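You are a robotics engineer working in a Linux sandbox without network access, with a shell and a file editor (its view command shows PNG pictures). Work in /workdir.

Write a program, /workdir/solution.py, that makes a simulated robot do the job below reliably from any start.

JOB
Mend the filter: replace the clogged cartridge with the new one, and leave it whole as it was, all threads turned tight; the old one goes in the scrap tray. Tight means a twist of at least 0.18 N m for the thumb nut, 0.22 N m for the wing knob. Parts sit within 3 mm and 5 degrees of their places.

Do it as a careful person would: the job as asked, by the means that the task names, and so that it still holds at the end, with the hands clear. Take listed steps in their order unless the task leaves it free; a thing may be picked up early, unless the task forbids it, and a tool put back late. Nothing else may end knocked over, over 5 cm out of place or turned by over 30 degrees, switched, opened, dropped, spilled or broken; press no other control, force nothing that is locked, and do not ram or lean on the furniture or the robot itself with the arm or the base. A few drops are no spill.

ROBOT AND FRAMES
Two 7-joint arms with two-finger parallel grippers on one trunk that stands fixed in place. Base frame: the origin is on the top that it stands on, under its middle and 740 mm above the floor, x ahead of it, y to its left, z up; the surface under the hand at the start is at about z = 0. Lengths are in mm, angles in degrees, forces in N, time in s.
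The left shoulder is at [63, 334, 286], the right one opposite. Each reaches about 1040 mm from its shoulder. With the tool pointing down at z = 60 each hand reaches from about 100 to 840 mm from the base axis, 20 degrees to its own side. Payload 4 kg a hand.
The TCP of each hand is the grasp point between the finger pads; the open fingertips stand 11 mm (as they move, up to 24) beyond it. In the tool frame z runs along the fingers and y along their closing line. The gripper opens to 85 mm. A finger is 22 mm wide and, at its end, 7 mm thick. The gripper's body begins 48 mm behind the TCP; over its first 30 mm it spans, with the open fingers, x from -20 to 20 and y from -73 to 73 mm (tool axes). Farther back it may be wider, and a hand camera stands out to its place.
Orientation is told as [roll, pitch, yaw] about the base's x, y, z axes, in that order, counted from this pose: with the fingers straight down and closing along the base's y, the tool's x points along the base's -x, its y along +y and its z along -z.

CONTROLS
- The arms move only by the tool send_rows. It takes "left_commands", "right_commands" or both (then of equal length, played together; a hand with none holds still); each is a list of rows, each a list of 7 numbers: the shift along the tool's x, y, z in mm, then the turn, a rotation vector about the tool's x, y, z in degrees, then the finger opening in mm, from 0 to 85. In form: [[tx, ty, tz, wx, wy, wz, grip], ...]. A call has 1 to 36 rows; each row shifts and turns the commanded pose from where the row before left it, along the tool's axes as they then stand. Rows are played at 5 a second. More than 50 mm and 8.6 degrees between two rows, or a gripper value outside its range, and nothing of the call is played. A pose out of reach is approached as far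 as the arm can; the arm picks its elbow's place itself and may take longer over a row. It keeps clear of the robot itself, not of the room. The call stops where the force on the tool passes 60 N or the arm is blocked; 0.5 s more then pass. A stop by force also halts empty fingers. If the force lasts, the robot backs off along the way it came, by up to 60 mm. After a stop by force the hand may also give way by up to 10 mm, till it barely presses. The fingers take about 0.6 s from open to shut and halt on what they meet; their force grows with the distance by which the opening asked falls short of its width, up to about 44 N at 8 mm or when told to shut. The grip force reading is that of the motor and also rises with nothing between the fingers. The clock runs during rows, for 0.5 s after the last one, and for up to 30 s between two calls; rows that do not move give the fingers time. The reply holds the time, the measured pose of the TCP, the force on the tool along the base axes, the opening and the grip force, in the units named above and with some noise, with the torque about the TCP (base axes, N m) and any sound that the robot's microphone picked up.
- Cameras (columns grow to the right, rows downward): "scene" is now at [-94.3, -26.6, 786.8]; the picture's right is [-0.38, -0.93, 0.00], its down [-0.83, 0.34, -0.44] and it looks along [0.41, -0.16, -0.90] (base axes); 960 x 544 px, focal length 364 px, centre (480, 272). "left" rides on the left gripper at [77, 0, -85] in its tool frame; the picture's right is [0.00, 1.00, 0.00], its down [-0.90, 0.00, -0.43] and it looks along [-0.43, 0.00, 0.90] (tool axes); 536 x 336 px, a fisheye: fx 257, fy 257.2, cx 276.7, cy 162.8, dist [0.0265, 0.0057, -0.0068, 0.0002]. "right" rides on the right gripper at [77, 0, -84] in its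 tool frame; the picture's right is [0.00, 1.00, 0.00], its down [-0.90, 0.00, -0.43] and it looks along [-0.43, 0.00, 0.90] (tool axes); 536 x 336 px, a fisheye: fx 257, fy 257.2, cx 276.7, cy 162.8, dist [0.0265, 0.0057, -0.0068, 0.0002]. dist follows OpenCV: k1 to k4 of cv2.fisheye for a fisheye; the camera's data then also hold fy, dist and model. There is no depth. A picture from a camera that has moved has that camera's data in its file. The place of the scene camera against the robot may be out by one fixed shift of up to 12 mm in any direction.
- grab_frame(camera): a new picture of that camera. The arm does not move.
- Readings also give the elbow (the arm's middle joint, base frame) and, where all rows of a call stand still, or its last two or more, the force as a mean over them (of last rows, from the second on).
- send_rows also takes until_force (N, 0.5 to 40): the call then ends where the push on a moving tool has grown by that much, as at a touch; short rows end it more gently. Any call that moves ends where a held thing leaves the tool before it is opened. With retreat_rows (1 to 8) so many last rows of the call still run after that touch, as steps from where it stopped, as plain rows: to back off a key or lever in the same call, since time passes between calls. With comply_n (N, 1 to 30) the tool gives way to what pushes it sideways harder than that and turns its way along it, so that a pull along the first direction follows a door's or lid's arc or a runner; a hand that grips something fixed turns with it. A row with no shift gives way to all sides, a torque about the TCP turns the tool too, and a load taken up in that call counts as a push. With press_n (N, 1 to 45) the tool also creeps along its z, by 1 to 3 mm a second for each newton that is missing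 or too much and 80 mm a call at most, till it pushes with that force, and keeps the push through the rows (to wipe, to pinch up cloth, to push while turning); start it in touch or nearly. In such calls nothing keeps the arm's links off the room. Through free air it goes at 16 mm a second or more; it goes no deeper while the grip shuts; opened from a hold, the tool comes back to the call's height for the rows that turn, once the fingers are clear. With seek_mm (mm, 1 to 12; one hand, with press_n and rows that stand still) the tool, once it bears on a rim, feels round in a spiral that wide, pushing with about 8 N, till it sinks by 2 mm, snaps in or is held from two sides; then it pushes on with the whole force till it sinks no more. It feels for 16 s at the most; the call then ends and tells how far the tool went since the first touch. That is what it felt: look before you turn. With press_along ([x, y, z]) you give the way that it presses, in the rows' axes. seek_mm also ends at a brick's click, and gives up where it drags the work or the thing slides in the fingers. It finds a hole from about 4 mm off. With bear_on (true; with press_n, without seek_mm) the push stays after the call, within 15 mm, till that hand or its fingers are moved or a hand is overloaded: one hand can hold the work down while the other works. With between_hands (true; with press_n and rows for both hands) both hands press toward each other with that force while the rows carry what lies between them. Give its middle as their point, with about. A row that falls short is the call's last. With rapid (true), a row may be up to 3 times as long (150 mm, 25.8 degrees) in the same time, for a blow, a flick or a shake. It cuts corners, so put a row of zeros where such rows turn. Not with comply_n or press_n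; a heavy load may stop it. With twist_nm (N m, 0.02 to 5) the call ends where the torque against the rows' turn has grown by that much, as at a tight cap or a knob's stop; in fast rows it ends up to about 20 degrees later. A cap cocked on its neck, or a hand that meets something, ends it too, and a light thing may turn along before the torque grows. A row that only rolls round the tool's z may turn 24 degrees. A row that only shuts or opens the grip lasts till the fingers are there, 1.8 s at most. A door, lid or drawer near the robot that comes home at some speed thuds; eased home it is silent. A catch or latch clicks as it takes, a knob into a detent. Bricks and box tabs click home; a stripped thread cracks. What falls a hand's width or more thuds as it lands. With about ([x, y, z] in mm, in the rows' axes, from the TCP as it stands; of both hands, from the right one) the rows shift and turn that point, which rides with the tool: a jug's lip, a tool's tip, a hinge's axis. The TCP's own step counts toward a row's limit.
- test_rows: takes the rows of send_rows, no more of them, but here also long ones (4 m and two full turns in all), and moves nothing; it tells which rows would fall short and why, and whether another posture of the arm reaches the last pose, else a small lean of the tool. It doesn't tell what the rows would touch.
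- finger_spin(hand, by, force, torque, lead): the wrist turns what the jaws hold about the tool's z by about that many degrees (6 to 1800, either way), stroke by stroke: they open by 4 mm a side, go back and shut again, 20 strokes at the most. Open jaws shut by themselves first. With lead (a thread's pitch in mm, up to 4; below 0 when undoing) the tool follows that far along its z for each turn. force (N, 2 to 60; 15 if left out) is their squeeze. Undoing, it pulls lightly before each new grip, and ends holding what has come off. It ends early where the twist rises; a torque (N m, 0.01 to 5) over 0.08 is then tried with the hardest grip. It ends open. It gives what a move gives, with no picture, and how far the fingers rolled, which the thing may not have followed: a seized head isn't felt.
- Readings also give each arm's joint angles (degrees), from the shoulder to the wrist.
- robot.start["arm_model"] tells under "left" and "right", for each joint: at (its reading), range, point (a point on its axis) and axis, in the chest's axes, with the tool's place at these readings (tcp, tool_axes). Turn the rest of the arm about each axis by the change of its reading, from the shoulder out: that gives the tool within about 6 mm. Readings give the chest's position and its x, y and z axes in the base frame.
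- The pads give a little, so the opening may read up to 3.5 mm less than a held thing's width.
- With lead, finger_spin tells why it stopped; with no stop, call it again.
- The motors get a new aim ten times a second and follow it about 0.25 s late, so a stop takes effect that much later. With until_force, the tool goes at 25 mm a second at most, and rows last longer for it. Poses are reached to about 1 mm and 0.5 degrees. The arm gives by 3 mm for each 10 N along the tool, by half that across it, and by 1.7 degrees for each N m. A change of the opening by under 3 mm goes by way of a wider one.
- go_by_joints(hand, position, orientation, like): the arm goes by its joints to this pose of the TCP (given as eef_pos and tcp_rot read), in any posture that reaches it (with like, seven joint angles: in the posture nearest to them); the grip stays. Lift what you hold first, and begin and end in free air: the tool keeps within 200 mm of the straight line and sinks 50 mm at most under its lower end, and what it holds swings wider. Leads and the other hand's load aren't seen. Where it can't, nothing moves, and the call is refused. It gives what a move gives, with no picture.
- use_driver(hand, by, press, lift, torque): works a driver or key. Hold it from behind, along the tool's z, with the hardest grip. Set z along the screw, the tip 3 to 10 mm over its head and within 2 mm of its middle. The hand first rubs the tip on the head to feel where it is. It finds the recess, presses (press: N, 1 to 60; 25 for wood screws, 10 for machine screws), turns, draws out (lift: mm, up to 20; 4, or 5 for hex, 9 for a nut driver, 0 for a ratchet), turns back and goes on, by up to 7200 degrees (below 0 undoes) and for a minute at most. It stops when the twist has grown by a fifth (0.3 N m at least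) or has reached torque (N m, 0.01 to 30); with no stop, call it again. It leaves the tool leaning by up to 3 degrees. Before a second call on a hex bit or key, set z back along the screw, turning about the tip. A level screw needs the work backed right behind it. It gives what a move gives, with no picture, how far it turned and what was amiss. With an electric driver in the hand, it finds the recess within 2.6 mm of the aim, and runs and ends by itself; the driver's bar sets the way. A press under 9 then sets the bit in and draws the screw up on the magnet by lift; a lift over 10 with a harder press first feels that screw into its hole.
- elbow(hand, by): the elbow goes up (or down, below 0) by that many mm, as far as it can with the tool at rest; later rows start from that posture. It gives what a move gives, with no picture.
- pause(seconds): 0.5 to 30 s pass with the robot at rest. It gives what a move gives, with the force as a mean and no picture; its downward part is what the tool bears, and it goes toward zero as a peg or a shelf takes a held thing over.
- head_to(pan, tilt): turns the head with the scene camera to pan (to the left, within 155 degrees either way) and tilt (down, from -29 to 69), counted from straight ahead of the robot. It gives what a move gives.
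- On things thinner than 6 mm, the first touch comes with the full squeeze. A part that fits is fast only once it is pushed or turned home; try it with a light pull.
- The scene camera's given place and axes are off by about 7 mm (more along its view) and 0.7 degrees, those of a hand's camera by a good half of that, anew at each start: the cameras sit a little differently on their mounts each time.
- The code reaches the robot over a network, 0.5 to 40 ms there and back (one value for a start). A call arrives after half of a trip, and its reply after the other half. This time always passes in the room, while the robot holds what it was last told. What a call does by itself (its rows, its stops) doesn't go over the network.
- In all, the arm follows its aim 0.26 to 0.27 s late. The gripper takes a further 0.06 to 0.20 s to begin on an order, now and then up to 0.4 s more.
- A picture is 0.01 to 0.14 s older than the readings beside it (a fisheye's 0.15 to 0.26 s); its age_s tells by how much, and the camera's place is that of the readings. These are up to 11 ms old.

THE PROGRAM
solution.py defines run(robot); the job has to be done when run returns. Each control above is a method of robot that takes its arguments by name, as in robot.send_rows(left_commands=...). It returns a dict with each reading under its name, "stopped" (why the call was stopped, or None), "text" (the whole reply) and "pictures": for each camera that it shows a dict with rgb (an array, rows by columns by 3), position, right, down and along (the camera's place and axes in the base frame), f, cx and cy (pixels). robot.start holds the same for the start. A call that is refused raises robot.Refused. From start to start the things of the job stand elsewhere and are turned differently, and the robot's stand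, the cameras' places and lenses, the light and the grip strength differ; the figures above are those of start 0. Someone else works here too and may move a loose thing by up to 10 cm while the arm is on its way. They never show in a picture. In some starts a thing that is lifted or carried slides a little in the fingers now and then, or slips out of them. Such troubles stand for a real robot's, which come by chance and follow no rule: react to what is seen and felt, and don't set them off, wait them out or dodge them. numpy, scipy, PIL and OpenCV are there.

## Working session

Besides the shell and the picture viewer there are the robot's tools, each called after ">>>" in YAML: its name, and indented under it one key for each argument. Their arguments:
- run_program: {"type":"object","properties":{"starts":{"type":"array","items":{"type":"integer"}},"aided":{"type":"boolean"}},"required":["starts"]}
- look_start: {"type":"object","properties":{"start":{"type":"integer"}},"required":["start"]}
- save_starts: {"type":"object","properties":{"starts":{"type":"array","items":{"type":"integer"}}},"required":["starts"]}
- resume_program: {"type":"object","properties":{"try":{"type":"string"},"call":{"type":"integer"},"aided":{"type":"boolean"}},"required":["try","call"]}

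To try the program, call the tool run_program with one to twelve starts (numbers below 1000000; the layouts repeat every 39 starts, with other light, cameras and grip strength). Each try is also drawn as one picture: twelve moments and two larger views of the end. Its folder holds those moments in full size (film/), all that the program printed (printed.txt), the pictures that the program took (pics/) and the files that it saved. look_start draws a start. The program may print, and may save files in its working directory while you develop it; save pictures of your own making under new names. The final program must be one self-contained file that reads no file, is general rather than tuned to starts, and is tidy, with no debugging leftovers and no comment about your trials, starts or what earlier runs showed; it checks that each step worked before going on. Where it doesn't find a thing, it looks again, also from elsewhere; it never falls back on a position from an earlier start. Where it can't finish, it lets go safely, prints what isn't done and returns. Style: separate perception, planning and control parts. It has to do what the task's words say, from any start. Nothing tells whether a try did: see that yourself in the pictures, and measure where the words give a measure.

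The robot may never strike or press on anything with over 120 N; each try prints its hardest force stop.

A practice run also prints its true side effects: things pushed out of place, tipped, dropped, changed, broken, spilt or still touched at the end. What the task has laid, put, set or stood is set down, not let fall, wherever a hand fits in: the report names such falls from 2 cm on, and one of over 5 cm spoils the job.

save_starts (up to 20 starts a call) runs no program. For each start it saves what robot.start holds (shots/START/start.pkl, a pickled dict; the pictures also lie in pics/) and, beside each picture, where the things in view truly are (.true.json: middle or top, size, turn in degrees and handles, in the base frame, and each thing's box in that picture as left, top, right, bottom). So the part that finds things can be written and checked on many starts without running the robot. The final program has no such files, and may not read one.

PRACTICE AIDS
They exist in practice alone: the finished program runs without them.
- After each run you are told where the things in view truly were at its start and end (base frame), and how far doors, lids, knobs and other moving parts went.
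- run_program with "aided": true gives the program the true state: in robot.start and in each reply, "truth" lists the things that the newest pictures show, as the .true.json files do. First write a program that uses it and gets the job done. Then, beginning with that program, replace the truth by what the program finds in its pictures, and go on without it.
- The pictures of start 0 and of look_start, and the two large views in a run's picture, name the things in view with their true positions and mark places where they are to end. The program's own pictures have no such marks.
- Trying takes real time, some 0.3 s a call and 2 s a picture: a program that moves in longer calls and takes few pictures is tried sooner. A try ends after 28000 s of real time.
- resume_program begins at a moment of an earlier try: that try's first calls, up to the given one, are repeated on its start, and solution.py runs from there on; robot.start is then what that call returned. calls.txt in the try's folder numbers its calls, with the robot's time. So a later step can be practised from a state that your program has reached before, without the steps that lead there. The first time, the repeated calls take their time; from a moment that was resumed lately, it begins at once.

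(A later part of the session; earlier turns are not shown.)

View /workdir/pics/m2.png

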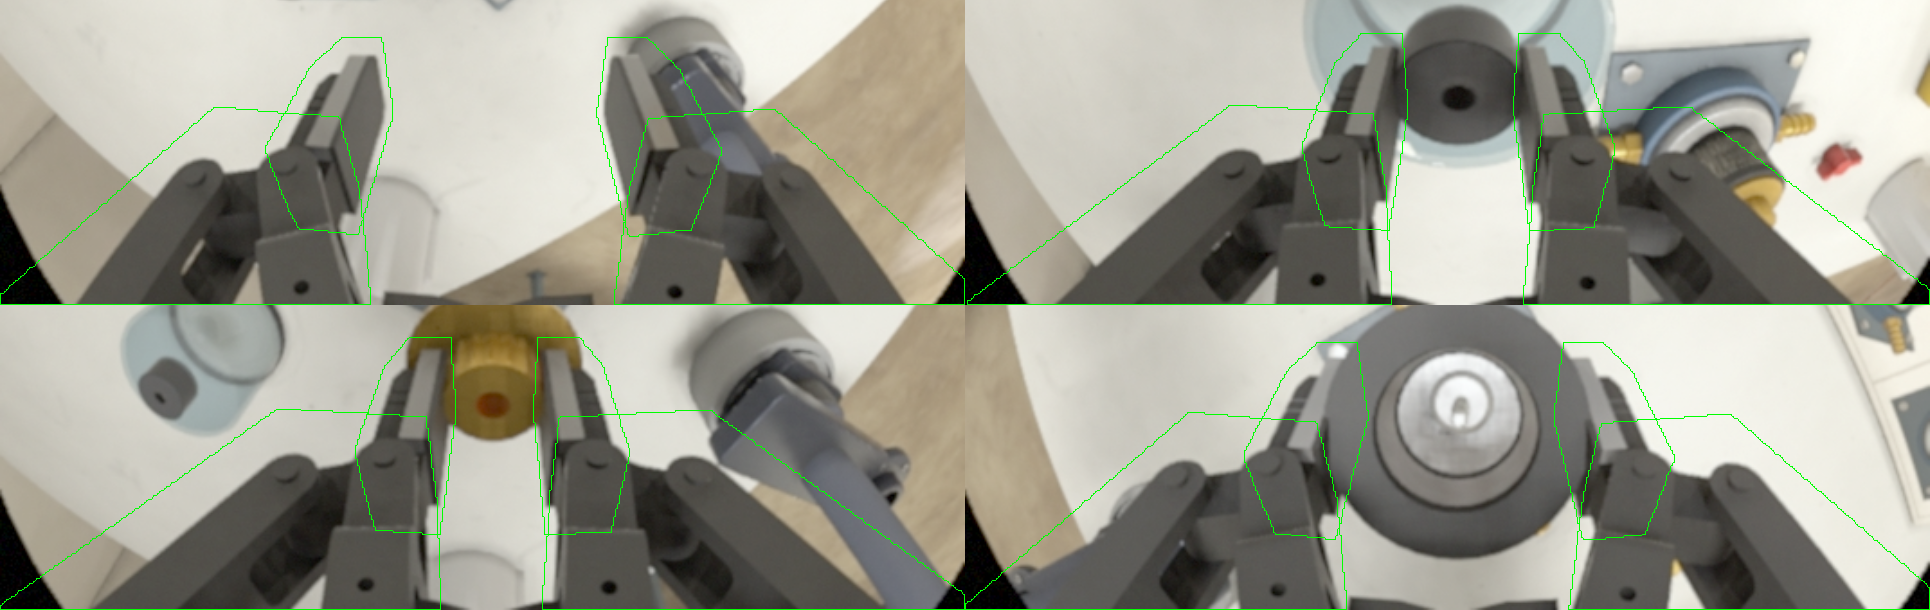

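```bash
cd /workdir && ls && cat mk.py && cat src/a_base.py
```

```text
brk.py
cam.py
core.py
dev.py
exp.py
kin.py
lg.py
lib0.py
mk.py
mont.py
only_survey.py
pics
runs
sab.py
shots
solution.py
src
src_v1
start0
t1.py
t10.py
t11.py
t12.py
t13.py
t14.py
t15.py
t16.py
t17.py
t18.py
t19.py
t2.py
t3.py
t4.py
t5.py
t6.py
t7.py
t8.py
t9.py
t_util.py
tab.py
tri.py
import sys,glob
src=''.join(open(f).read() for f in sorted(glob.glob('src/[a-y]_*.py')))
open('core.py','w').write(src)
extra=''.join(open(f).read() for f in sys.argv[1:] if f!='-')
if len(sys.argv)>1: open('solution.py','w').write(src+extra)
"""Mend the pump inlet filter: swap its cartridge and turn both threads tight.

The file has four parts: what is known of the things, perception, planning and control.
Lengths are in mm, angles in degrees. A tool pose is (x, y, z, yaw, lean): the fingers
close across the yaw's direction, and the wrist leans towards it.
"""
import contextlib
import itertools
from dataclasses import dataclass

import cv2
import numpy as np
from scipy import ndimage
from scipy.optimize import least_squares
from scipy.spatial.transform import Rotation


class Trouble(Exception):
    """A step of the job could not be done."""


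class NoWay(Trouble):
    """The arm cannot get there safely."""


class Lost(Trouble):
    """The part is no longer between the fingers."""


# ======================================================================================
# Geometry and the things of the job
# ======================================================================================

def wrap(angle, period=360.0):
    return (angle + period / 2) % period - period / 2


def heading(angle):
    angle = np.radians(angle)
    return np.stack([np.cos(angle), np.sin(angle)], -1)


def bearing(vector):
    return np.degrees(np.arctan2(vector[1], vector[0]))


def turn(axis, angle):
    return Rotation.from_euler(axis, angle, degrees=True).as_matrix()


def tool_axes(yaw, lean):
    """The tool's x, y and z as columns; takes arrays as well."""
    yaw, lean = np.broadcast_arrays(np.radians(yaw), np.radians(lean))
    cy, sy, cl, sl = np.cos(yaw), np.sin(yaw), np.cos(lean), np.sin(lean)
    rows = [[-cl * cy, -sy, -sl * cy], [-cl * sy, cy, -sl * sy], [sl, 0 * sl, -cl]]
    return np.stack([np.stack(row, -1) for row in rows], -2)


def ring(radius, z, count=32):
    return np.c_[radius * heading(np.arange(count) * 360.0 / count), np.full(count, float(z))]


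def cylinder(radius, bottom, top):
    return np.vstack([ring(radius, bottom), ring(radius, top)])


def rectangle(half_x, half_y, z, count=6):
    corners = np.array([[1, 1], [-1, 1], [-1, -1], [1, -1], [1, 1]]) * [half_x, half_y]
    outline = np.vstack([np.linspace(a, b, count, endpoint=False) for a, b in zip(corners, corners[1:])])
    return np.c_[outline, np.full(len(outline), float(z))]


def box(half_x, half_y, bottom, top):
    return np.vstack([rectangle(half_x, half_y, bottom), rectangle(half_x, half_y, top)])


def round_box(half_x, half_y, radius, bottom, top):
    corners = box(half_x - radius, half_y - radius, bottom, top)[::6]
    return (corners[:, None] + ring(radius, 0, 12)).reshape(-1, 3)


def finger_tip(gap):
    """How far the fingertips stand beyond the TCP at this opening."""
    return 11 + 13 * np.sqrt(max(0.0, 1 - (gap / 85) ** 2))


@dataclass
class Place:
    """Where a thing is: the middle of its foot, and its axes as columns."""
    origin: np.ndarray
    axes: np.ndarray

    @classmethod
    def upright(cls, xy, z=0.0, yaw=0.0):
        return cls(np.array([xy[0], xy[1], z], float), turn("z", yaw))

    @classmethod
    def of_tool(cls, pose):
        return cls(np.array(pose[:3], float), tool_axes(pose[3], pose[4]))

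    @property
    def xy(self):
        return self.origin[:2]

    @property
    def z(self):
        return self.origin[2]

    @property
    def yaw(self):
        return bearing(self.axes[:, 0])

    @property
    def tilt(self):
        return np.degrees(np.arccos(np.clip(self.axes[2, 2], -1, 1)))

    @property
    def tool_pose(self):
        axes = self.axes
        return np.r_[self.origin, bearing(axes[:, 1]) - 90, np.degrees(np.arctan2(axes[2, 0], -axes[2, 2]))]

    @property
    def inverse(self):
        return Place(-self.origin @ self.axes, self.axes.T)

    def __matmul__(self, other):
        return Place(self.put(other.origin), self.axes @ other.axes)

    def put(self, points):
        return np.asarray(points) @ self.axes.T + self.origin

    def nudged(self, change, about=np.zeros(3)):
        """Shifted, and turned about a point by a rotation vector, all in its own axes."""
        spin = Rotation.from_rotvec(change[3:6], degrees=True).as_matrix()
        return self @ Place(change[:3] + about - spin @ about, spin)

    def apart(self, other):
        """The distance and the angle between two places."""
        angle = Rotation.from_matrix(self.axes.T @ other.axes).magnitude()
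        return np.linalg.norm(self.origin - other.origin), np.degrees(angle)


@dataclass(eq=False)
class Part:
    """A thing of the job. Its own frame has the origin in the middle of its foot, z up."""
    name: str
    marks: dict             # the convex pieces that show each of its colours; the first is all of it
    seat: float = 0.0       # height of its foot in the whole filter
    entry: float = 0.0      # height of its foot where, on its way down, it first needs to be centred
    grip: float = 0.0       # height of the TCP over its foot
    lean: float = 0.0       # of the hand that holds it
    width: float = 0.0      # between the fingers
    opening: float = 0.0    # that goes round it
    handle: tuple = ()      # the height on its axis and the width at which it is taken when it has toppled
    pitch: float = 0.0      # of its thread
    travel: float = 0.0     # along its thread, from seated to free
    twist: float = 0.0      # N m from which it is tight
    period: float = 0.0     # of the yaws at which the hand fits it; 0 if it is round
    has_top: bool = True    # False if it is the same either way up

    def __post_init__(self):
        self.solids = next(iter(self.marks.values()))
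        self.points = np.vstack(self.solids)
        self.radius = np.linalg.norm(self.points[:, :2], axis=1).max()
        self.height = self.points[:, 2].max()
        self.middle = np.array([0.0, 0.0, self.height / 2])


REACH = 1150.0              # nothing farther from the robot belongs to the job
TRAY_FLOOR = 4.0
TRAY_SIDES = (73.0, 63.5)   # half lengths
PLATE = (75.0, 65.0, 4.0)   # half length along the hose barbs, half width, thickness
HEAD_RADIUS = 50.0
HEAD_TOP = 35.0
ROD_TOP = 130.0

FILTER = Part("filter", {
    "slate": [box(*PLATE[:2], 0, 8), cylinder(HEAD_RADIUS, 0, HEAD_TOP)],
    "brass": [box(24, 9, 8, 26) + [side * 73, 0, 0] for side in (-1, 1)],
    "black": [cylinder(HEAD_RADIUS, 0, HEAD_TOP), cylinder(4, 0, ROD_TOP)]})
KNOB = Part("wing knob", {
    "red": [np.vstack([ring(11.1, 0), ring(8.7, 23)]), np.vstack([box(20.6, 3.3, 8, 23), box(23, 3.3, 12, 21.4)])]},
    seat=116, entry=ROD_TOP, grip=27, width=20, opening=60, handle=(17, 46),
    pitch=1.0, travel=6.2, twist=0.22, period=180)
BOWL = Part("bowl", {
    "glass": [np.vstack([ring(47.5, 0), ring(46.4, 69), ring(42, 72)]), cylinder(16.7, 70, 88.5)],
    "black": [cylinder(16.7, 70, 88.5)]},
    seat=28, entry=60, grip=99, width=34, opening=62, handle=(88, 34))
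NUT = Part("thumb nut", {"brass": [cylinder(25, 0, 3.3), cylinder(12.7, 0, 19)]},
           seat=75, entry=ROD_TOP, grip=29, width=24.5, opening=42, handle=(2, 50),
           pitch=1.25, travel=7.8, twist=0.18)
OLD, NEW = (Part(name, {"black": [cylinder(28.9, 0, 40)]},
                 seat=HEAD_TOP, entry=45, grip=27, lean=35, width=55.3, opening=80, handle=(20, 57), has_top=False)
            for name in ("clogged cartridge", "new cartridge"))
TRAY = Part("scrap tray", {"yellow": [round_box(*TRAY_SIDES, 6, 0, 39)]}, period=90)


class Kinematics:
    """One arm's joints and links; all methods work on many postures at once."""

    HAND = np.array([[0, 45, -8, 14], [0, -45, -8, 14], [0, 52, -38, 20], [0, -52, -38, 20],
                     [0, 50, -65, 24], [0, -50, -65, 24], [0, 0, -70, 26], [0, 0, -110, 42],
                     [77, 0, -85, 20], [50, 0, -105, 20], [55, 25, -160, 28], [55, -25, -160, 28],
                     [0, 0, -150, 46], [0, 0, -200, 48], [0, 0, -255, 48]], float)

    def __init__(self, start, side):
        model = start["arm_model"][side]
        chest, origin = np.array(start["chest axes"]).T, np.array(start["chest position"])
        self.zero = np.array(model["at"], float)
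        self.limits = np.array(model["range"], float)
        self.points = np.array(model["point"]) @ chest.T + origin
        self.directions = np.array(model["axis"]) @ chest.T
        self.directions /= np.linalg.norm(self.directions, axis=1, keepdims=True)
        self.tcp = chest @ model["tcp"] + origin
        self.axes = chest @ np.array(model["tool_axes"]).T
        self.shoulder = self.points[1]

    def forward(self, joints):
        """The TCP, the tool's axes, and a point and the direction of each joint's axis."""
        spin, shift = np.tile(np.eye(3), (len(joints), 1, 1)), np.zeros((len(joints), 3))
        points, directions = [], []
        for point, direction, angle in zip(self.points, self.directions, np.radians(joints - self.zero).T):
            points.append(spin @ point + shift)
            directions.append(spin @ direction)
            spin = spin @ Rotation.from_rotvec(np.outer(angle, direction)).as_matrix()
            shift = points[-1] - spin @ point
        return spin @ self.tcp + shift, spin @ self.axes, np.stack(points, 1), np.stack(directions, 1)

    def follow(self, joints, poses):
        """One step of least joint motion towards the poses, as the arm's controller takes it."""
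        tcp, axes, points, directions = self.forward(joints)
        jacobian = np.concatenate([np.cross(directions, tcp[:, None] - points) / 1000, directions], 2)
        twist = tool_axes(poses[:, 3], poses[:, 4]) @ axes.transpose(0, 2, 1)
        error = np.c_[(poses[:, :3] - tcp) / 1000, Rotation.from_matrix(twist).as_rotvec()]
        gram = jacobian.transpose(0, 2, 1) @ jacobian + 2e-5 * np.eye(6)
        return joints + np.degrees(jacobian @ np.linalg.solve(gram, error[..., None]))[..., 0]

    def balls(self, joints):
        """The TCP, and balls (x, y, z, radius) that stand for the hand, forearm and upper arm."""
        tcp, axes, points, _ = self.forward(joints)
        hand = self.HAND[:, :3] @ axes.transpose(0, 2, 1) + tcp[:, None]
        share = np.linspace(0, 1, 7)[:-1, None]
        links = [points[:, [a]] + share * (points[:, [b]] - points[:, [a]]) for a, b in ((5, 3), (3, 1))]
        radii = np.r_[self.HAND[:, 3], np.full(2 * len(share), 54.0)]
        centres = np.concatenate([hand, *links], 1)
        return tcp, np.concatenate([centres, np.tile(radii[:, None], (len(joints), 1, 1))], 2)

    def elbow_swing(self, joints):
        """How far the elbow is from the upright plane through the shoulder and the wrist."""
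        points = self.forward(joints)[2]
        wrist, elbow = (points[:, joint, :2] - points[:, 1, :2] for joint in (5, 3))
        return (wrist[:, 0] * elbow[:, 1] - wrist[:, 1] * elbow[:, 0]) / np.linalg.norm(wrist, axis=1)

    def base_balls(self):
        return np.array([[*self.shoulder[:2], z, 54.0] for z in np.linspace(0, self.shoulder[2], 8)])


def stand_balls():
    """Balls that stand for the post between the arms and the pole that carries the head."""
    post = [[0, 0, 25, 54], [45, 0, 92, 30], [10, 0, 92, 32], [-30, 0, 70, 45]]
    pole = np.linspace([-20, 0, 120, 24], [-150, 0, 660, 24], 20)
    return np.vstack([post, pole])
```

```bash
cd /workdir && cat src/b_see.py
```

```text
# ======================================================================================
# Perception
# ======================================================================================

class View:
    """A picture with its camera. `mount` is the camera's error: shift and turn in its own axes."""

    def __init__(self, picture, mount=np.zeros(6)):
        self.picture = picture
        self.rgb = np.asarray(picture["rgb"], np.float32)
        self.size = self.rgb.shape[1], self.rgb.shape[0]
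        self.focal = np.array([picture["f"], picture.get("fy", picture["f"])], float)
        self.centre = np.array([picture["cx"], picture["cy"]], float)
        self.fisheye = np.array(picture["dist"], float) if picture.get("model") == "fisheye" else None
        self.remount(mount)

    def remount(self, mount):
        axes = np.array([self.picture[key] for key in ("right", "down", "along")], float)
        self.position = np.array(self.picture["position"], float) + mount[:3] @ axes
        self.axes = Rotation.from_rotvec(np.radians(mount[3:])).as_matrix() @ axes

    def _bend(self, angle):
        return angle * np.polyval(np.r_[self.fisheye[::-1], 1.0], angle ** 2)

    def project(self, points):
        local = (np.asarray(points, float) - self.position) @ self.axes.T
        if self.fisheye is None:
            scale = 1 / np.maximum(local[..., 2], 1.0)
        else:
            aside = np.hypot(local[..., 0], local[..., 1]) + 1e-9
            scale = self._bend(np.minimum(np.arctan2(aside, local[..., 2]), 1.6)) / aside
        return local[..., :2] * scale[..., None] * self.focal + self.centre

    def rays(self, pixels):
        flat = (np.asarray(pixels, float) - self.centre) / self.focal
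        bent = np.linalg.norm(flat, axis=-1, keepdims=True) + 1e-9
        angle = np.arctan(bent) if self.fisheye is None else bent
        for _ in range(0 if self.fisheye is None else 6):
            angle = angle * bent / self._bend(angle)
        return np.concatenate([flat / bent * np.sin(angle), np.cos(angle)], -1) @ self.axes

    def on_level(self, pixels, z):
        rays = self.rays(pixels)
        return self.position + rays * (z - self.position[2]) / np.minimum(rays[..., 2:], -1e-3)

    def sample(self, image, pixels, outside=0.0):
        grid = np.asarray(pixels, np.float32)
        return cv2.remap(image, grid[..., 0], grid[..., 1], cv2.INTER_LINEAR, borderValue=(outside,) * 3)

    def pixel_grid(self, step):
        columns, rows = (np.arange(0, length, step) + (step - 1) / 2 for length in self.size)
        return np.stack(np.meshgrid(columns, rows), -1)

    def behind(self, balls):
        """Mask of the pixels that look at one of the balls."""
        offsets = balls[:, :3] - self.position
        distances = np.linalg.norm(offsets, axis=1)
        limits = np.sqrt(np.clip(distances ** 2 - balls[:, 3] ** 2, 0, None))
        coarse = (self.rays(self.pixel_grid(4)) @ offsets.T > limits).any(-1)
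        return cv2.resize(coarse.astype(np.uint8), self.size, interpolation=cv2.INTER_NEAREST) > 0

    def beyond_lens(self):
        """Mask of the black corners of a fisheye's picture."""
        return np.linalg.norm(self.pixel_grid(1) - self.centre, axis=-1) > 1.1 * self.focal[0]

    def patch(self, solids, place):
        """The window of the picture that holds the solids, and their mask within it."""
        flats = [np.clip(self.project(place.put(solid)), -4000, 4000) for solid in solids]
        first = np.clip(np.vstack(flats).min(0).astype(int) - 1, 0, np.subtract(self.size, 1))
        last = np.clip(np.vstack(flats).max(0).astype(int) + 2, first + 1, self.size)
        mask = np.zeros((last - first)[::-1], np.uint8)
        for flat in flats:
            cv2.fillConvexPoly(mask, cv2.convexHull(np.round((flat - first) * 8).astype(np.int32)), 1, shift=3)
        return np.s_[first[1]:last[1], first[0]:last[0]], mask > 0

    def covered(self, solids, place, margin=0):
        """Mask of the pixels that show the solids."""
        mask = np.zeros(self.size[::-1], np.uint8)
        window, mask[window] = self.patch(solids, place)
        return cv2.dilate(mask, np.ones((2 * margin + 1,) * 2, np.uint8)) > 0

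    def contour(self, solids, place, spacing=2.0):
        """Points of the solids' joint outline, in their own frame, and its outward normals."""
        flats = [self.project(place.put(solid)).astype(np.float32) for solid in solids]
        hulls = [cv2.convexHull(flat, returnPoints=False)[:, 0] for flat in flats]
        points, normals = [], []
        for index, (solid, flat, hull) in enumerate(zip(solids, flats, hulls)):
            loop = np.r_[hull, hull[0]]
            steps = np.diff(flat[loop], axis=0)
            lengths = np.r_[0, np.cumsum(np.linalg.norm(steps, axis=1))]
            at = np.linspace(0, lengths[-1], int(np.clip(lengths[-1] / spacing, 12, 400)), endpoint=False)
            own = np.stack([np.interp(at, lengths, column) for column in solid[loop].T], 1)
            along = steps[np.minimum(np.searchsorted(lengths, at, "right") - 1, len(steps) - 1)]
            outward = along[:, ::-1] * [1, -1] / (np.linalg.norm(along, axis=1, keepdims=True) + 1e-9)
            beyond = self.project(place.put(own)) + 1.5 * outward
            others = [flats[other][hulls[other]] for other in range(len(solids)) if other != index]
            bare = [all(cv2.pointPolygonTest(other, tuple(pixel), False) < 0 for other in others) for pixel in beyond]
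            points.append(own[bare])
            normals.append(outward[bare])
        return np.vstack(points), np.vstack(normals)


class Colours:
    """How much each pixel looks like one of the job's colours, from 0 to 1, in the table's light."""

    ALIKE = {"red": {"red"}, "brass": {"brass", "yellow"}, "yellow": {"brass", "yellow"},
             "black": {"black"}, "glass": {"black", "slate"}}

    def __init__(self, view, hidden):
        rgb = cv2.GaussianBlur(view.rgb, (0, 0), 0.6)
        ground = view.on_level(view.pixel_grid(4), 0.0)
        near = (ground[..., 0] > 0) & (ground[..., 0] < 900) & (np.abs(ground[..., 1]) < 380) & ~hidden[::4, ::4]
        samples = rgb[::4, ::4][near if near.sum() > 300 else ~hidden[::4, ::4]]
        weakest = samples.min(1)
        white = np.median(samples[weakest >= np.percentile(weakest, 60)], axis=0)
        self.balanced = rgb / white
        self.light = self.balanced.mean(2)
        red, green, blue = np.moveaxis(self.balanced, 2, 0)
        self.redness = (red - green) / (red + green + 0.06)
        self.yellowness = (green - blue) / (green + blue + 0.06)
        self.blueness = cv2.GaussianBlur((blue - red) / (blue + red + 0.06), (0, 0), 1.0)

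    @staticmethod
    def _ramp(value, low, high):
        return np.clip((value - low) / (high - low), 0, 1).astype(np.float32)

    def __getitem__(self, colour):
        ramp, redness, yellowness = self._ramp, self.redness, self.yellowness
        if colour == "red":
            return ramp(redness, 0.2, 0.4) * ramp(redness - yellowness, 0.0, 0.2)
        if colour == "yellow":
            return ramp(yellowness, 0.2, 0.4) * ramp(redness, 0.35, 0.25)
        if colour == "brass":
            return ramp(yellowness, 0.1, 0.3) * ramp(redness, 0.35, 0.25)
        if colour == "black":
            grey = ramp(np.maximum(redness, yellowness), 0.4, 0.25) * ramp(self.blueness, 0.06, 0.035)
            return ramp(self.light, 0.55, 0.35) * grey
        if colour == "glass":
            return np.maximum(ramp(self.light, 0.92, 0.82) * ramp(self.blueness, 0.012, 0.03), self["black"])
        if colour == "slate":
            return ramp(self.light, 0.7, 0.55) * ramp(np.maximum(redness, yellowness), 0.1, 0.03)
        return ramp(self.light, 0.4, 0.6) * ramp(np.maximum(abs(redness), abs(yellowness)), 0.09, 0.05)


def blobs(evidence, least=6):
    """The area and middle of each patch in an evidence image, the largest first."""
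    _, _, stats, middles = cv2.connectedComponentsWithStats((evidence > 0.5).astype(np.uint8))
    patches = [(area, middle) for area, middle in zip(stats[1:, cv2.CC_STAT_AREA], middles[1:]) if area >= least]
    return sorted(patches, key=lambda patch: -patch[0])


class Outline:
    """The outline of some solids in a picture, matched to the edges of their colour."""

    def __init__(self, picture, solids, colour, hidden):
        self.view, self.rgb, self.solids = picture.view, picture.colours.balanced, solids
        self.evidence, self.hidden = picture.colours[colour], hidden
        shown = self.evidence * ~hidden
        self.filled = np.maximum(shown, ndimage.binary_fill_holes(shown > 0.5))

    def match(self, place, reach):
        """Seeks, along each normal, the step from the colour to something else."""
        points, normals = self.view.contour(self.solids, place)
        pixels = self.view.project(place.put(points))
        offsets = np.arange(-reach - 2, reach + 2.1, 0.5)
        lines = pixels[:, None] + offsets[:, None] * normals[:, None]
        rgb, inside = self.view.sample(self.rgb, lines), self.view.sample(self.evidence, lines)
        covered = self.view.sample(self.hidden.astype(np.float32), lines, 1.0) > 0
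        step = np.linalg.norm(rgb[:, 6:-2] - rgb[:, 2:-6], axis=2)
        fits = inside[:, :-8] * (1 - 0.7 * inside[:, 8:]) * ~(covered[:, :-8] | covered[:, 8:])
        rows, best = np.arange(len(pixels)), (np.sqrt(step) * fits).argmax(1)
        near = np.clip(best[:, None] + np.arange(-4, 5), 0, step.shape[1] - 1)
        peak = step[rows[:, None], near]
        weights = np.clip(peak - 0.5 * peak.max(1, keepdims=True), 1e-9, None)
        targets = pixels + (offsets[4:-4][near] * weights).sum(1)[:, None] / weights.sum(1)[:, None] * normals
        self.in_view = ~covered[:, len(offsets) // 2 - 4:len(offsets) // 2 + 5].any(1)
        found = (fits[rows, best] > 0.35) & (step[rows, best] > 0.05) & self.in_view
        self.points, self.normals, self.targets = points[found], normals[found], targets[found]

    def gaps(self, place):
        return ((self.view.project(place.put(self.points)) - self.targets) * self.normals).sum(1)

    def quality(self, place):
        """The share of the outline in view that lies on an edge; less where little is in view."""
        on_edge = np.count_nonzero(np.abs(self.gaps(place)) < 1.5)
        return on_edge / max(np.count_nonzero(self.in_view), 0.4 * len(self.in_view))

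    def inside(self, place):
        """The evidence at the pixels within the outline."""
        window, mask = self.view.patch(self.solids, place)
        return self.filled[window][mask & ~self.hidden[window]]

    def centred(self, place, pixel, z):
        """The place, shifted on the level `z` so that the middle of what it shows is at the pixel."""
        window, mask = self.view.patch(self.solids, place)
        rows, columns = np.nonzero(mask & ~self.hidden[window])
        if not len(rows):
            return place
        middle = [columns.mean() + window[1].start, rows.mean() + window[0].start]
        return Place(place.origin + self.view.on_level(pixel, z) - self.view.on_level(middle, z), place.axes)


def fit(outlines, placer, guess, leeway, reaches):
    """The values, within about `leeway` of the guess, for which `placer` puts each outline on its edges."""
    values = guess = np.array(guess, float)

    def misses(trial):
        gaps = [outline.gaps(place) for outline, place in zip(outlines, placer(trial))]
        return np.concatenate(gaps + [(trial - guess) / leeway])

    for reach in reaches:
        for outline, place in zip(outlines, placer(values)):
            outline.match(place, reach)
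        values = least_squares(misses, values, loss="soft_l1", f_scale=0.5, max_nfev=15).x
    return values


def calibrate(pictures, guess):
    """The filter's place, the knob's, and the hand camera's error, from views of the whole filter."""
    def placer(values):
        for picture in pictures:
            picture.view.remount(values[4:])
        return ([Place.upright(values, 0.0, values[2])] * len(pictures)
                + [Place.upright(values, KNOB.seat, values[3])] * len(pictures))

    outlines, upper = [], [*FILTER.marks["brass"], *FILTER.marks["black"], cylinder(BOWL.radius, 0, 110)]
    for picture in pictures:
        hidden = picture.hidden | picture.view.covered(upper, guess, 4)
        outlines.append(Outline(picture, [box(*PLATE[:2], 0, PLATE[2])], "slate", hidden))
    leeway = np.array([30, 30, 30, 90, 4, 4, 4, 0.6, 0.6, 0.6])
    values = fit(outlines, placer, [*guess.xy, guess.yaw, 0, *np.zeros(6)], leeway, (12, 8, 4))
    knobs = [Outline(picture, KNOB.solids, "red", picture.hidden) for picture in pictures]
    values[3] = max(np.arange(0, 180, 5.0), key=lambda yaw: sum(
        outline.inside(Place.upright(values, KNOB.seat, yaw)).sum() for outline in knobs))
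    values = fit(outlines + knobs, placer, values, leeway, (6, 3, 2))
    places = placer(values)
    quality = np.mean([outline.quality(place) for outline, place in zip(outlines + knobs, places)])
    return places[0], places[-1], values[4:], quality


def finger_solids(gap):
    """The fingers of a hand with this opening, in the tool's frame."""
    def slab(z, inner, outer):
        return rectangle(12, (outer - inner) / 2, z) + [0, (inner + outer) / 2, 0]

    tip, face = finger_tip(gap), gap / 2
    pad = np.vstack([slab(tip - 2, face, face + 9), slab(tip - 16, face, face + 13), slab(tip - 44, face, face + 13)])
    links = np.vstack([slab(tip - 34, face + 2, 0.85 * face + 36), slab(-80, face / 2, 86)])
    return [solid * [1, side, 1] for solid in (pad, links) for side in (-1, 1)] + [box(20, 30, -80, -62)]


class Picture:
    """A view, its colours, and the mask of what the robot itself hides in it."""

    def __init__(self, view, hidden):
        self.view, self.hidden, self.colours = view, hidden, Colours(view, hidden)

    def masked(self, things, colours=None, margin=2):
        """The robot's mask together with the things, or with what they show of some colours."""
        mask = self.hidden.copy()
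        for thing, place in things:
            for colour, solids in thing.marks.items():
                if colours is None or colour in colours:
                    mask |= self.view.covered(solids, place, margin)
        return mask

    def find_filter(self):
        """The whole filter: a red knob at its height over a slate plate with two brass barbs."""
        view, (half_x, half_y, top) = self.view, PLATE
        plate = np.array([[x, y, top] for x in np.linspace(6 - half_x, half_x - 6, 14)
                          for y in np.linspace(6 - half_y, half_y - 6, 12) if np.hypot(x, y) > 55 and abs(y) > 12])
        barbs = np.array([[side * x, 0, 18] for side in (-1, 1) for x in (62, 72, 82, 90)], float)
        around = np.array([point for point in rectangle(half_x + 10, half_y + 10, 0, 10) if abs(point[1]) > 16])
        probes = [(plate, self.colours["slate"], 0.4), (barbs, self.colours["brass"], 0.3),
                  (around, self.colours["table"], 0.3)]
        shifts = np.stack(np.meshgrid(*[np.arange(-12, 13, 4.0)] * 2, [0.0]), -1).reshape(-1, 1, 3)
        best, found = 0.55, None
        for _, middle in blobs(self.colours["red"])[:15]:
            foot = view.on_level(middle, KNOB.seat + 0.7 * KNOB.height) * [1, 1, 0]
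            for yaw in np.arange(0, 180, 5.0) if np.linalg.norm(foot) < REACH else []:
                scores = sum(weight * view.sample(colour, view.project(points @ turn("z", yaw).T + foot + shifts)).mean(1)
                             for points, colour, weight in probes)
                if scores.max() > best:
                    best, found = scores.max(), Place.upright(foot + shifts[scores.argmax(), 0], yaw=yaw)
        return found


class Finder:
    """Fits a part's shape to its colours in some pictures.
    The other things are masked; with `alike_only`, just where they could be taken for the part."""

    # How far a fit may shift and turn the part, in its own axes.
    ON_TABLE = np.array([100, 100, 0, 0, 0, 100.0])
    ANYHOW = np.array([30, 30, 30, 40, 40, 40.0])

    def __init__(self, part, pictures, others=(), alike_only=False):
        self.part = part
        self.outlines = [
            Outline(picture, solids, colour, picture.masked(others, Colours.ALIKE[colour] if alike_only else None))
            for picture in pictures for colour, solids in part.marks.items()]

    def attitudes(self, toppled):
        """Ways in which the part may be turned, about as far apart as a fit can bridge."""
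        part, step = self.part, 30.0 if toppled else 15.0
        tilts = np.arange(0, 181 if part.has_top else 91, step) if toppled else [0.0]
        return [turn("ZYZ", [way, tilt, spin]) for tilt in tilts
                for way in np.linspace(0, 360, max(1, round(360 / step * np.sin(np.radians(tilt)))), endpoint=False)
                for spin in (np.arange(0, 180, step) if part.period else [0.0])]

    def overlap(self, place):
        return sum((2 * outline.inside(place) - 1).sum() for outline in self.outlines)

    def guesses(self, allowed, toppled=False, levels=(0.0,)):
        """For each patch of the part's colour, the ways of resting on a level that cover it best.
        `allowed` tells whether the part may rest at a point."""
        part, attitudes, guesses, taken = self.part, self.attitudes(toppled), [], []
        for outline in self.outlines[::len(part.marks)]:
            for (area, pixel), level in itertools.product(blobs(outline.filled, 20)[:25], levels):
                ground = np.r_[outline.view.on_level(pixel, level + part.middle[2])[:2], level]
                usual = len(outline.inside(Place.upright(ground, level)))
                if allowed(ground) and 0.3 < area / max(usual, 1) < 3 and all(
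                        np.linalg.norm(ground - other) > 8 for other in taken):
                    taken.append(ground)
                    places = []
                    for axes in attitudes:
                        z = level - ((part.points - part.middle) @ axes[2]).min()
                        place = Place(outline.view.on_level(pixel, z) - axes @ part.middle, axes)
                        places.append(outline.centred(place, pixel, z))
                    guesses += sorted(places, key=self.overlap)[-4 if toppled else -1:]
        return guesses

    def refine(self, guess, leeway):
        """The place near the guess that fits best, and how well it fits, from 0 to 1."""
        def placer(values):
            return itertools.repeat(guess.nudged(np.eye(6)[leeway > 0].T @ values, self.part.middle))

        reach = float(np.clip(np.sqrt(len(self.outlines[0].inside(guess))) / 5, 3, 14))
        values = fit(self.outlines, placer, 0 * leeway[leeway > 0], leeway[leeway > 0], (reach, reach, reach / 2 + 1, 3, 2))
        place = next(placer(values))
        insides = [outline.inside(place) for outline in self.outlines]
        return place, np.mean([outline.quality(place) * inside.sum() / max(len(inside), 1)
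                               for outline, inside in zip(self.outlines, insides)])

    def ranked(self, guesses, leeway, least):
        """The refined guesses that fit at least so well, with their scores, the best first."""
        fits = [self.refine(guess, leeway) for guess in guesses]
        return sorted((pair for pair in fits if pair[1] >= least), key=lambda pair: -pair[1])


def locate(part, pictures, spot, things, may_rest_at):
    """How a part may lie near a spot, loose or on the rod: places with their scores, the best first."""
    axis = dict(things)[FILTER].xy
    finder = Finder(part, pictures, things, alike_only=True)
    guesses = finder.guesses(lambda point: np.linalg.norm(point[:2] - spot) < 110 and may_rest_at(point),
                             toppled=True, levels=(0.0, HEAD_TOP, NUT.seat, KNOB.seat))
    fits = finder.ranked(sorted(guesses, key=finder.overlap)[-14:], Finder.ANYHOW, 0.0)
    if np.linalg.norm(spot - axis) < 110:
        finder = Finder(part, pictures)
        guesses = [max((Place.upright(axis, z) @ Place(np.zeros(3), axes) for axes in finder.attitudes(False)),
                       key=finder.overlap) for z in {part.seat, part.seat + 8, part.entry}]
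        fits += finder.ranked(guesses, Finder.ANYHOW, 0.0)
    return sorted(fits, key=lambda pair: -pair[1])


class TableMap:
    """Where the table is bare, and where something unknown stands on it or the table ends."""

    CELL, CORNER, SHAPE = 5.0, np.array([-250.0, -800.0]), (290, 320)

    def __init__(self, picture, things, seed):
        view, light = picture.view, picture.colours.light
        known = ndimage.binary_dilation(picture.hidden, iterations=6) | picture.masked(things, margin=6)
        slope = ndimage.gaussian_gradient_magnitude(np.log(light + 0.05), 1.0)
        marked = ((slope > 0.035) | (picture.colours["table"] < 0.5)) & ~known
        cells = np.stack([*np.indices(self.SHAPE), np.zeros(self.SHAPE)], -1) * self.CELL + [*self.CORNER, 0]
        pixels = view.project(cells)
        seen = view.sample((~picture.hidden).astype(np.float32), pixels) > 0.99
        marked = view.sample(marked.astype(np.float32), pixels) > 0.3
        labels, _ = ndimage.label(ndimage.binary_dilation(marked))
        marked &= np.bincount(labels.ravel())[labels] > 60
        labels, _ = ndimage.label(self._distance(marked) > 45)
        around = labels[np.linalg.norm(cells[..., :2] - seed, axis=-1) < 150]
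        table = self._distance(labels == np.bincount(around[around > 0], minlength=2).argmax()) <= 45
        self.bare = self._distance(~(table & seen))
        self.open = self._distance(~table & seen) - self._distance(table | ~seen)

    def _distance(self, mask):
        return ndimage.distance_transform_edt(~mask) * self.CELL

    def _at(self, field, xy):
        index = np.clip(np.round((np.asarray(xy) - self.CORNER) / self.CELL).astype(int), 0, np.array(self.SHAPE) - 1)
        return field[index[..., 0], index[..., 1]]

    def bare_radius(self, xy):
        """How far round the points the table was seen to be bare."""
        return self._at(self.bare, xy)

    def open_radius(self, xy):
        """How far the points are from anything unknown; below zero within it."""
        return self._at(self.open, xy)
```

```bash
cd /workdir && cat src/c_plan.py
```

```text
# ======================================================================================
# Planning
# ======================================================================================

class World:
    """What is known of the things. A part that is held, or lost, has no place."""

    UNKNOWN_TOP = 275.0

    def __init__(self):
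        self.filter = None
        self.table = None
        self.places = {}
        self.last_known = {}
        self.tight = set()

    def lose(self, part, xy=None):
        place = self.places.pop(part, None)
        self.last_known[part] = place.xy if xy is None else xy

    def things(self, without=None):
        """Everything that is known, with its place."""
        return [(FILTER, self.filter)] + [(part, place) for part, place in self.places.items() if part is not without]

    def on_rod(self, part):
        place = self.places[part]
        return np.linalg.norm(place.xy - self.filter.xy) < 5 and place.tilt < 8

    def is_fitted(self, part):
        seated = self.on_rod(part) and self.places[part].z < part.seat + 3
        return seated and (part in self.tight or not part.pitch)

    def is_parked(self, part):
        place = self.places[part]
        return place.tilt < 8 and place.z < 3 and self.distance(place.origin, (part,)) > part.radius + 30

    def is_scrapped(self, part):
        middle = self.places[TRAY].inverse.put(self.places[part].put(part.middle))
        return (np.abs(middle[:2]) < np.subtract(TRAY_SIDES, 15)).all() and middle[2] < TRAY.height

    def may_rest_at(self, point):
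        """Whether a loose part can lie there: on the table, or higher up on the filter."""
        apart = np.linalg.norm(point[:2] - self.filter.xy)
        if point[2] > 0:
            return apart < HEAD_RADIUS + 10
        return apart < 650 and (self.table is None or self.table.open_radius(point[:2]) > -40)

    def blocks(self, without=()):
        """Upright blocks with round corners: (place, half sides, corner radius, top).
        Leaving out the filter leaves out all that is on its rod, but not its plate and barbs."""
        blocks = [(self.filter, PLATE[:2], 0, 10), (self.filter, (97, 9), 0, 26)]
        if FILTER not in without:
            blocks += [(self.filter, (0, 0), HEAD_RADIUS, HEAD_TOP), (self.filter, (0, 0), 4, ROD_TOP)]
        for part, place in self.places.items():
            if part in without or FILTER in without and self.on_rod(part):
                continue
            points, middle = place.put(part.points), place.put(part.middle)
            radius = np.linalg.norm((points - middle)[:, :2], axis=1).max()
            shape = (TRAY_SIDES, 0) if part is TRAY else ((0, 0), radius)
            blocks.append((Place.upright(middle, 0, place.yaw), *shape, points[:, 2].max()))
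        return blocks

    def distance(self, points, without=()):
        """From the points to the nearest thing on the table; below zero within one."""
        distance = np.full(points.shape[:-1], 1000.0)
        if self.filter is None:
            return distance
        gaps = [(self.table.open_radius(points[..., :2]), points[..., 2] - self.UNKNOWN_TOP)] if self.table else []
        for place, halves, radius, top in self.blocks(without):
            beyond = np.abs((points - place.origin) @ place.axes)[..., :2] - halves
            aside = np.linalg.norm(np.maximum(beyond, 0), axis=-1) + np.minimum(beyond.max(-1), 0) - radius
            gaps.append((aside, points[..., 2] - top))
        for aside, above in gaps:
            outside = np.hypot(np.maximum(aside, 0), np.maximum(above, 0))
            distance = np.minimum(distance, outside + np.minimum(np.maximum(aside, above), 0))
        return distance


TRAY_LEANS = (OLD.lean, OLD.lean + 10, OLD.lean + 20)   # leaning farther reaches farther


def raised(pose, z):
    return np.r_[pose[:2], z, pose[3:]]


def densify(routes, step, angle):
    """Poses along routes (..., waypoints, 5), at most `step` mm and `angle` degrees apart."""
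    poses = []
    for start, end in zip(np.moveaxis(routes, -2, 0), np.moveaxis(routes, -2, 0)[1:]):
        change = end - start
        count = max(np.linalg.norm(change[..., :3], axis=-1).max() / step,
                    np.linalg.norm(change[..., 3:], axis=-1).max() / angle)
        poses += [start + share * change for share in np.linspace(0, 1, int(np.ceil(count - 1e-6)) + 1)[1:]]
    return np.stack(poses or [routes[..., -1, :]], -2)


def approaches(here, goal, leans=(0,), yaw=0.0, period=0.0, point=(0, 0, 0)):
    """Poses that bring a point of the tool to the goal, at each lean and each yaw that fits."""
    first = here[3] + (wrap(yaw - here[3], period) if period else 0.0)
    yaws = first + np.arange(-360, 361, period or 15.0)
    yaws, leans = (grid.ravel() for grid in np.meshgrid(yaws[np.abs(yaws - here[3]) < 340], leans))
    return np.c_[goal - tool_axes(yaws, leans) @ np.array(point, float), yaws, leans]


def usual_grasps(here, part, place):
    return approaches(here, [*place.xy, place.z + part.grip], (part.lean,), place.yaw, part.period)


def righting_lean(place, poses):
    """The lean at which a part, taken at these poses, comes upright."""
    axis = place.axes[:, 2]
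    by = np.degrees(np.arctan2(-heading(poses[..., 3]) @ axis[:2], axis[2]))
    return poses[..., 4] + wrap(by - 30) + 30


def releasing_lean(part, righting):
    """As near to the righting lean as the table lets the hand come."""
    return np.clip(righting, -30, 65 if part.grip < 50 else 80)


def recovering_grasps(here, part, place):
    """Grasps for a part that lies anyhow, each one's penalty, and the opening that they need.
    The fingers close across the part's axis, so that a change of lean stands it up."""
    toppled = place.tilt > 50
    height, width = part.handle if toppled else (part.grip, part.width)
    tip = finger_tip(width)
    yaw = place.yaw + 90 * toppled if part.period and abs(place.tilt - 90) > 60 else bearing(place.axes[:, 2])
    period = 180.0 if part.period or abs(place.tilt - 90) < 80 else 0.0
    poses = approaches(here, place.put([0, 0, height]), np.union1d([-40, -30, -15, 0, 15, 45, 60], [35]),
                       yaw, period, (0, 0, tip - 9 if toppled else 0))
    lean, ground = np.radians(poses[:, 4]), max(place.put(part.points)[:, 2].min(), 0.0)
    poses[:, 2] = np.maximum(poses[:, 2], ground + 1.5 + tip * np.cos(lean) + 11 * np.abs(np.sin(lean)))
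    righting = righting_lean(place, poses)
    if not toppled:
        return poses, 6 * np.abs(righting - part.lean), part.opening
    left_over = np.abs(righting - releasing_lean(part, righting))
    too_wide = (2 * part.radius > 85) * np.maximum(np.abs(righting) - 95, 0)
    return poses, 0.5 * np.abs(righting) + 8 * np.maximum(left_over - 15, 0) + 200 * too_wide, min(width + 26, 85)


class Planner:
    """Chooses among routes for one arm by following each with the arm's model."""

    UNFIT = 6000.0      # a route that costs more would hit something or leave the arm's reach
    STROKE = 180.0

    def __init__(self, kinematics, world, robot_balls):
        self.kinematics, self.world, self.robot_balls = kinematics, world, robot_balls

    def costs(self, joints, routes, without=()):
        """For each route: nearness to joint limits and obstacles, elbow swing, and turning time."""
        kinematics, count = self.kinematics, len(routes)
        joints = np.tile(joints, (count, 1))
        spare, clear, miss, swing = np.full(count, 99.0), np.full(count, 99.0), np.zeros(count), np.zeros(count)
        for poses in densify(routes, 45, 20).transpose(1, 0, 2):
            joints = kinematics.follow(kinematics.follow(joints, poses), poses)
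            tcp, balls = kinematics.balls(joints)
            room = np.minimum(joints - kinematics.limits[:, 0], kinematics.limits[:, 1] - joints)
            bent_wrist = joints[:, 5] * np.sign(kinematics.zero[5]) + 5
            spare = np.minimum.reduce([spare, bent_wrist, (room * [1, 1, 1, 3, 1, 1.5, 1]).min(1)])
            miss = np.maximum(miss, np.linalg.norm(tcp - poses[:, :3], axis=1))
            clear = np.minimum(clear, self._clearance(balls, without))
            swing = np.maximum(swing, np.abs(kinematics.elbow_swing(joints)))
        turning = np.abs(np.diff(routes[..., 3:], axis=1)).sum((1, 2))
        return (4 * np.maximum(20 - spare, 0) ** 2 + 0.5 * np.maximum(35 - clear, 0) ** 2
                + 60 * np.maximum(-clear, 0) + 200 * np.maximum(miss - 3, 0)
                + 0.01 * np.maximum(swing - 100, 0) ** 2 + 0.1 * turning
                + joints ** 2 @ [0.001, 0, 0.001, 0, 0.005, 0, 0.003])

    def joints_after(self, joints, route):
        joints = joints[None]
        for pose in densify(route, 20, 8):
            joints = self.kinematics.follow(self.kinematics.follow(joints, pose[None]), pose[None])
        return joints[0]

    def _clearance(self, balls, without):
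        centres, radii, hand = balls[..., :3], balls[..., 3], len(Kinematics.HAND)
        gaps = [self.world.distance(centres, without) - radii, centres[:, 4:, 2] - radii[:, 4:] + 15]
        for own, others in ((balls, self.robot_balls), (balls[:, :hand], self.kinematics.base_balls())):
            between = np.linalg.norm(own[..., None, :3] - others[:, :3], axis=-1) - own[..., 3:] - others[:, 3]
            gaps.append(between.min(-1) - 10)
        return np.concatenate(gaps, 1).min(1)

    def route(self, joints, here, ends, travel, without=(), penalties=None):
        """The best way up to `travel`, across, and down to one of the end poses, and its cost.
        Without penalties, the first of the ends has the lean that is liked best."""
        penalties = 8 * np.abs(ends[:, 4] - ends[0, 4]) if penalties is None else penalties
        start = raised(here, max(here[2], travel))
        keeps = (1, 0) if abs(here[4]) + np.abs(ends[:, 4]).max() > 5 else (1,)
        overs = [raised(end, max(end[2], travel)) for end in ends]
        routes = np.array([[here, start, (start + over) / 2 * [1, 1, 1, 1, keep], over, end]
                           for end, over in zip(ends, overs) for keep in keeps])
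        costs = self.costs(joints, routes, without) + np.repeat(penalties, len(keeps))
        return routes[costs.argmin()], costs.min()

    def stroke_end(self, joints, here, way):
        """The yaw at which half-turn strokes one way (+1 undoes) had best end."""
        ends = here[3] + way * np.arange(0, 1.2 * self.STROKE, 15.0)
        routes = np.array([[here] + [[*here[:3], end - way * back, 0] for back in (0, self.STROKE, self.STROKE / 2)]
                           for end in ends])
        return ends[self.costs(joints, routes, (FILTER,)).argmin()]

    def parking_spots(self, part):
        """Bare spots near the filter where the arm can work on the part from above, the best first."""
        world = self.world
        spots = np.vstack([world.filter.xy + radius * heading(np.arange(0, 360, 10.0))
                           for radius in np.arange(130, 460, 20)])
        low, high = (np.c_[spots, np.full(len(spots), z)] for z in (0.0, 85.0))
        fixed = np.vstack([self.robot_balls, self.kinematics.base_balls()])
        fixed = fixed[fixed[:, 2] < 350]
        from_robot = (np.linalg.norm(spots[:, None] - fixed[:, :2], axis=-1) - fixed[:, 3]).min(1)
        reach = np.linalg.norm(spots - self.kinematics.shoulder[:2], axis=1)
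        shortfalls = [part.radius + 55 - world.distance(low), part.radius + 70 - world.distance(high),
                      130 - from_robot, 130 - world.table.open_radius(spots), 330 - reach, reach - 640,
                      100 - spots[:, 0], 3 * (part.radius + 25 - world.table.bare_radius(spots))]
        costs = np.linalg.norm(spots - world.filter.xy, axis=1) + 4 * np.maximum(shortfalls, 0).sum(0)
        return spots[np.argsort(costs)]

    def parking(self, joints, here, part, z, lean, travel, shunned):
        """The poses for setting the part down at the best spot that the arm gets to with ease."""
        tried, taken = [], list(shunned)
        for spot in self.parking_spots(part):
            if all(np.linalg.norm(spot - other) > 70 for other in taken):
                ends = approaches(here, [*spot, z], (lean,))
                tried.append((self.route(joints, here, ends, travel)[1], ends))
                taken.append(spot)
                if tried[-1][0] < 150 or len(tried) == 8:
                    break
        return min(tried, key=lambda pair: pair[0])[1]

    def job_cost(self, joints, here):
        """How hard it is for this arm to reach the filter, the tray and the new cartridge."""
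        places = self.world.places
        route, total = self.route(joints, here, usual_grasps(here, NUT, places[NUT]), 300, (FILTER,))
        joints, here = self.joints_after(joints, route), route[-1]
        total = 4 * total + self.route(joints, here, usual_grasps(here, OLD, places[OLD]), 190, (FILTER,))[1]
        for part, leans in ((TRAY, TRAY_LEANS), (NEW, (NEW.lean,))):
            if part in places:
                ends = approaches(here, [*places[part].xy, NEW.grip], leans)
                total += self.route(joints, here, ends, 190, (part, FILTER))[1]
        return total
```

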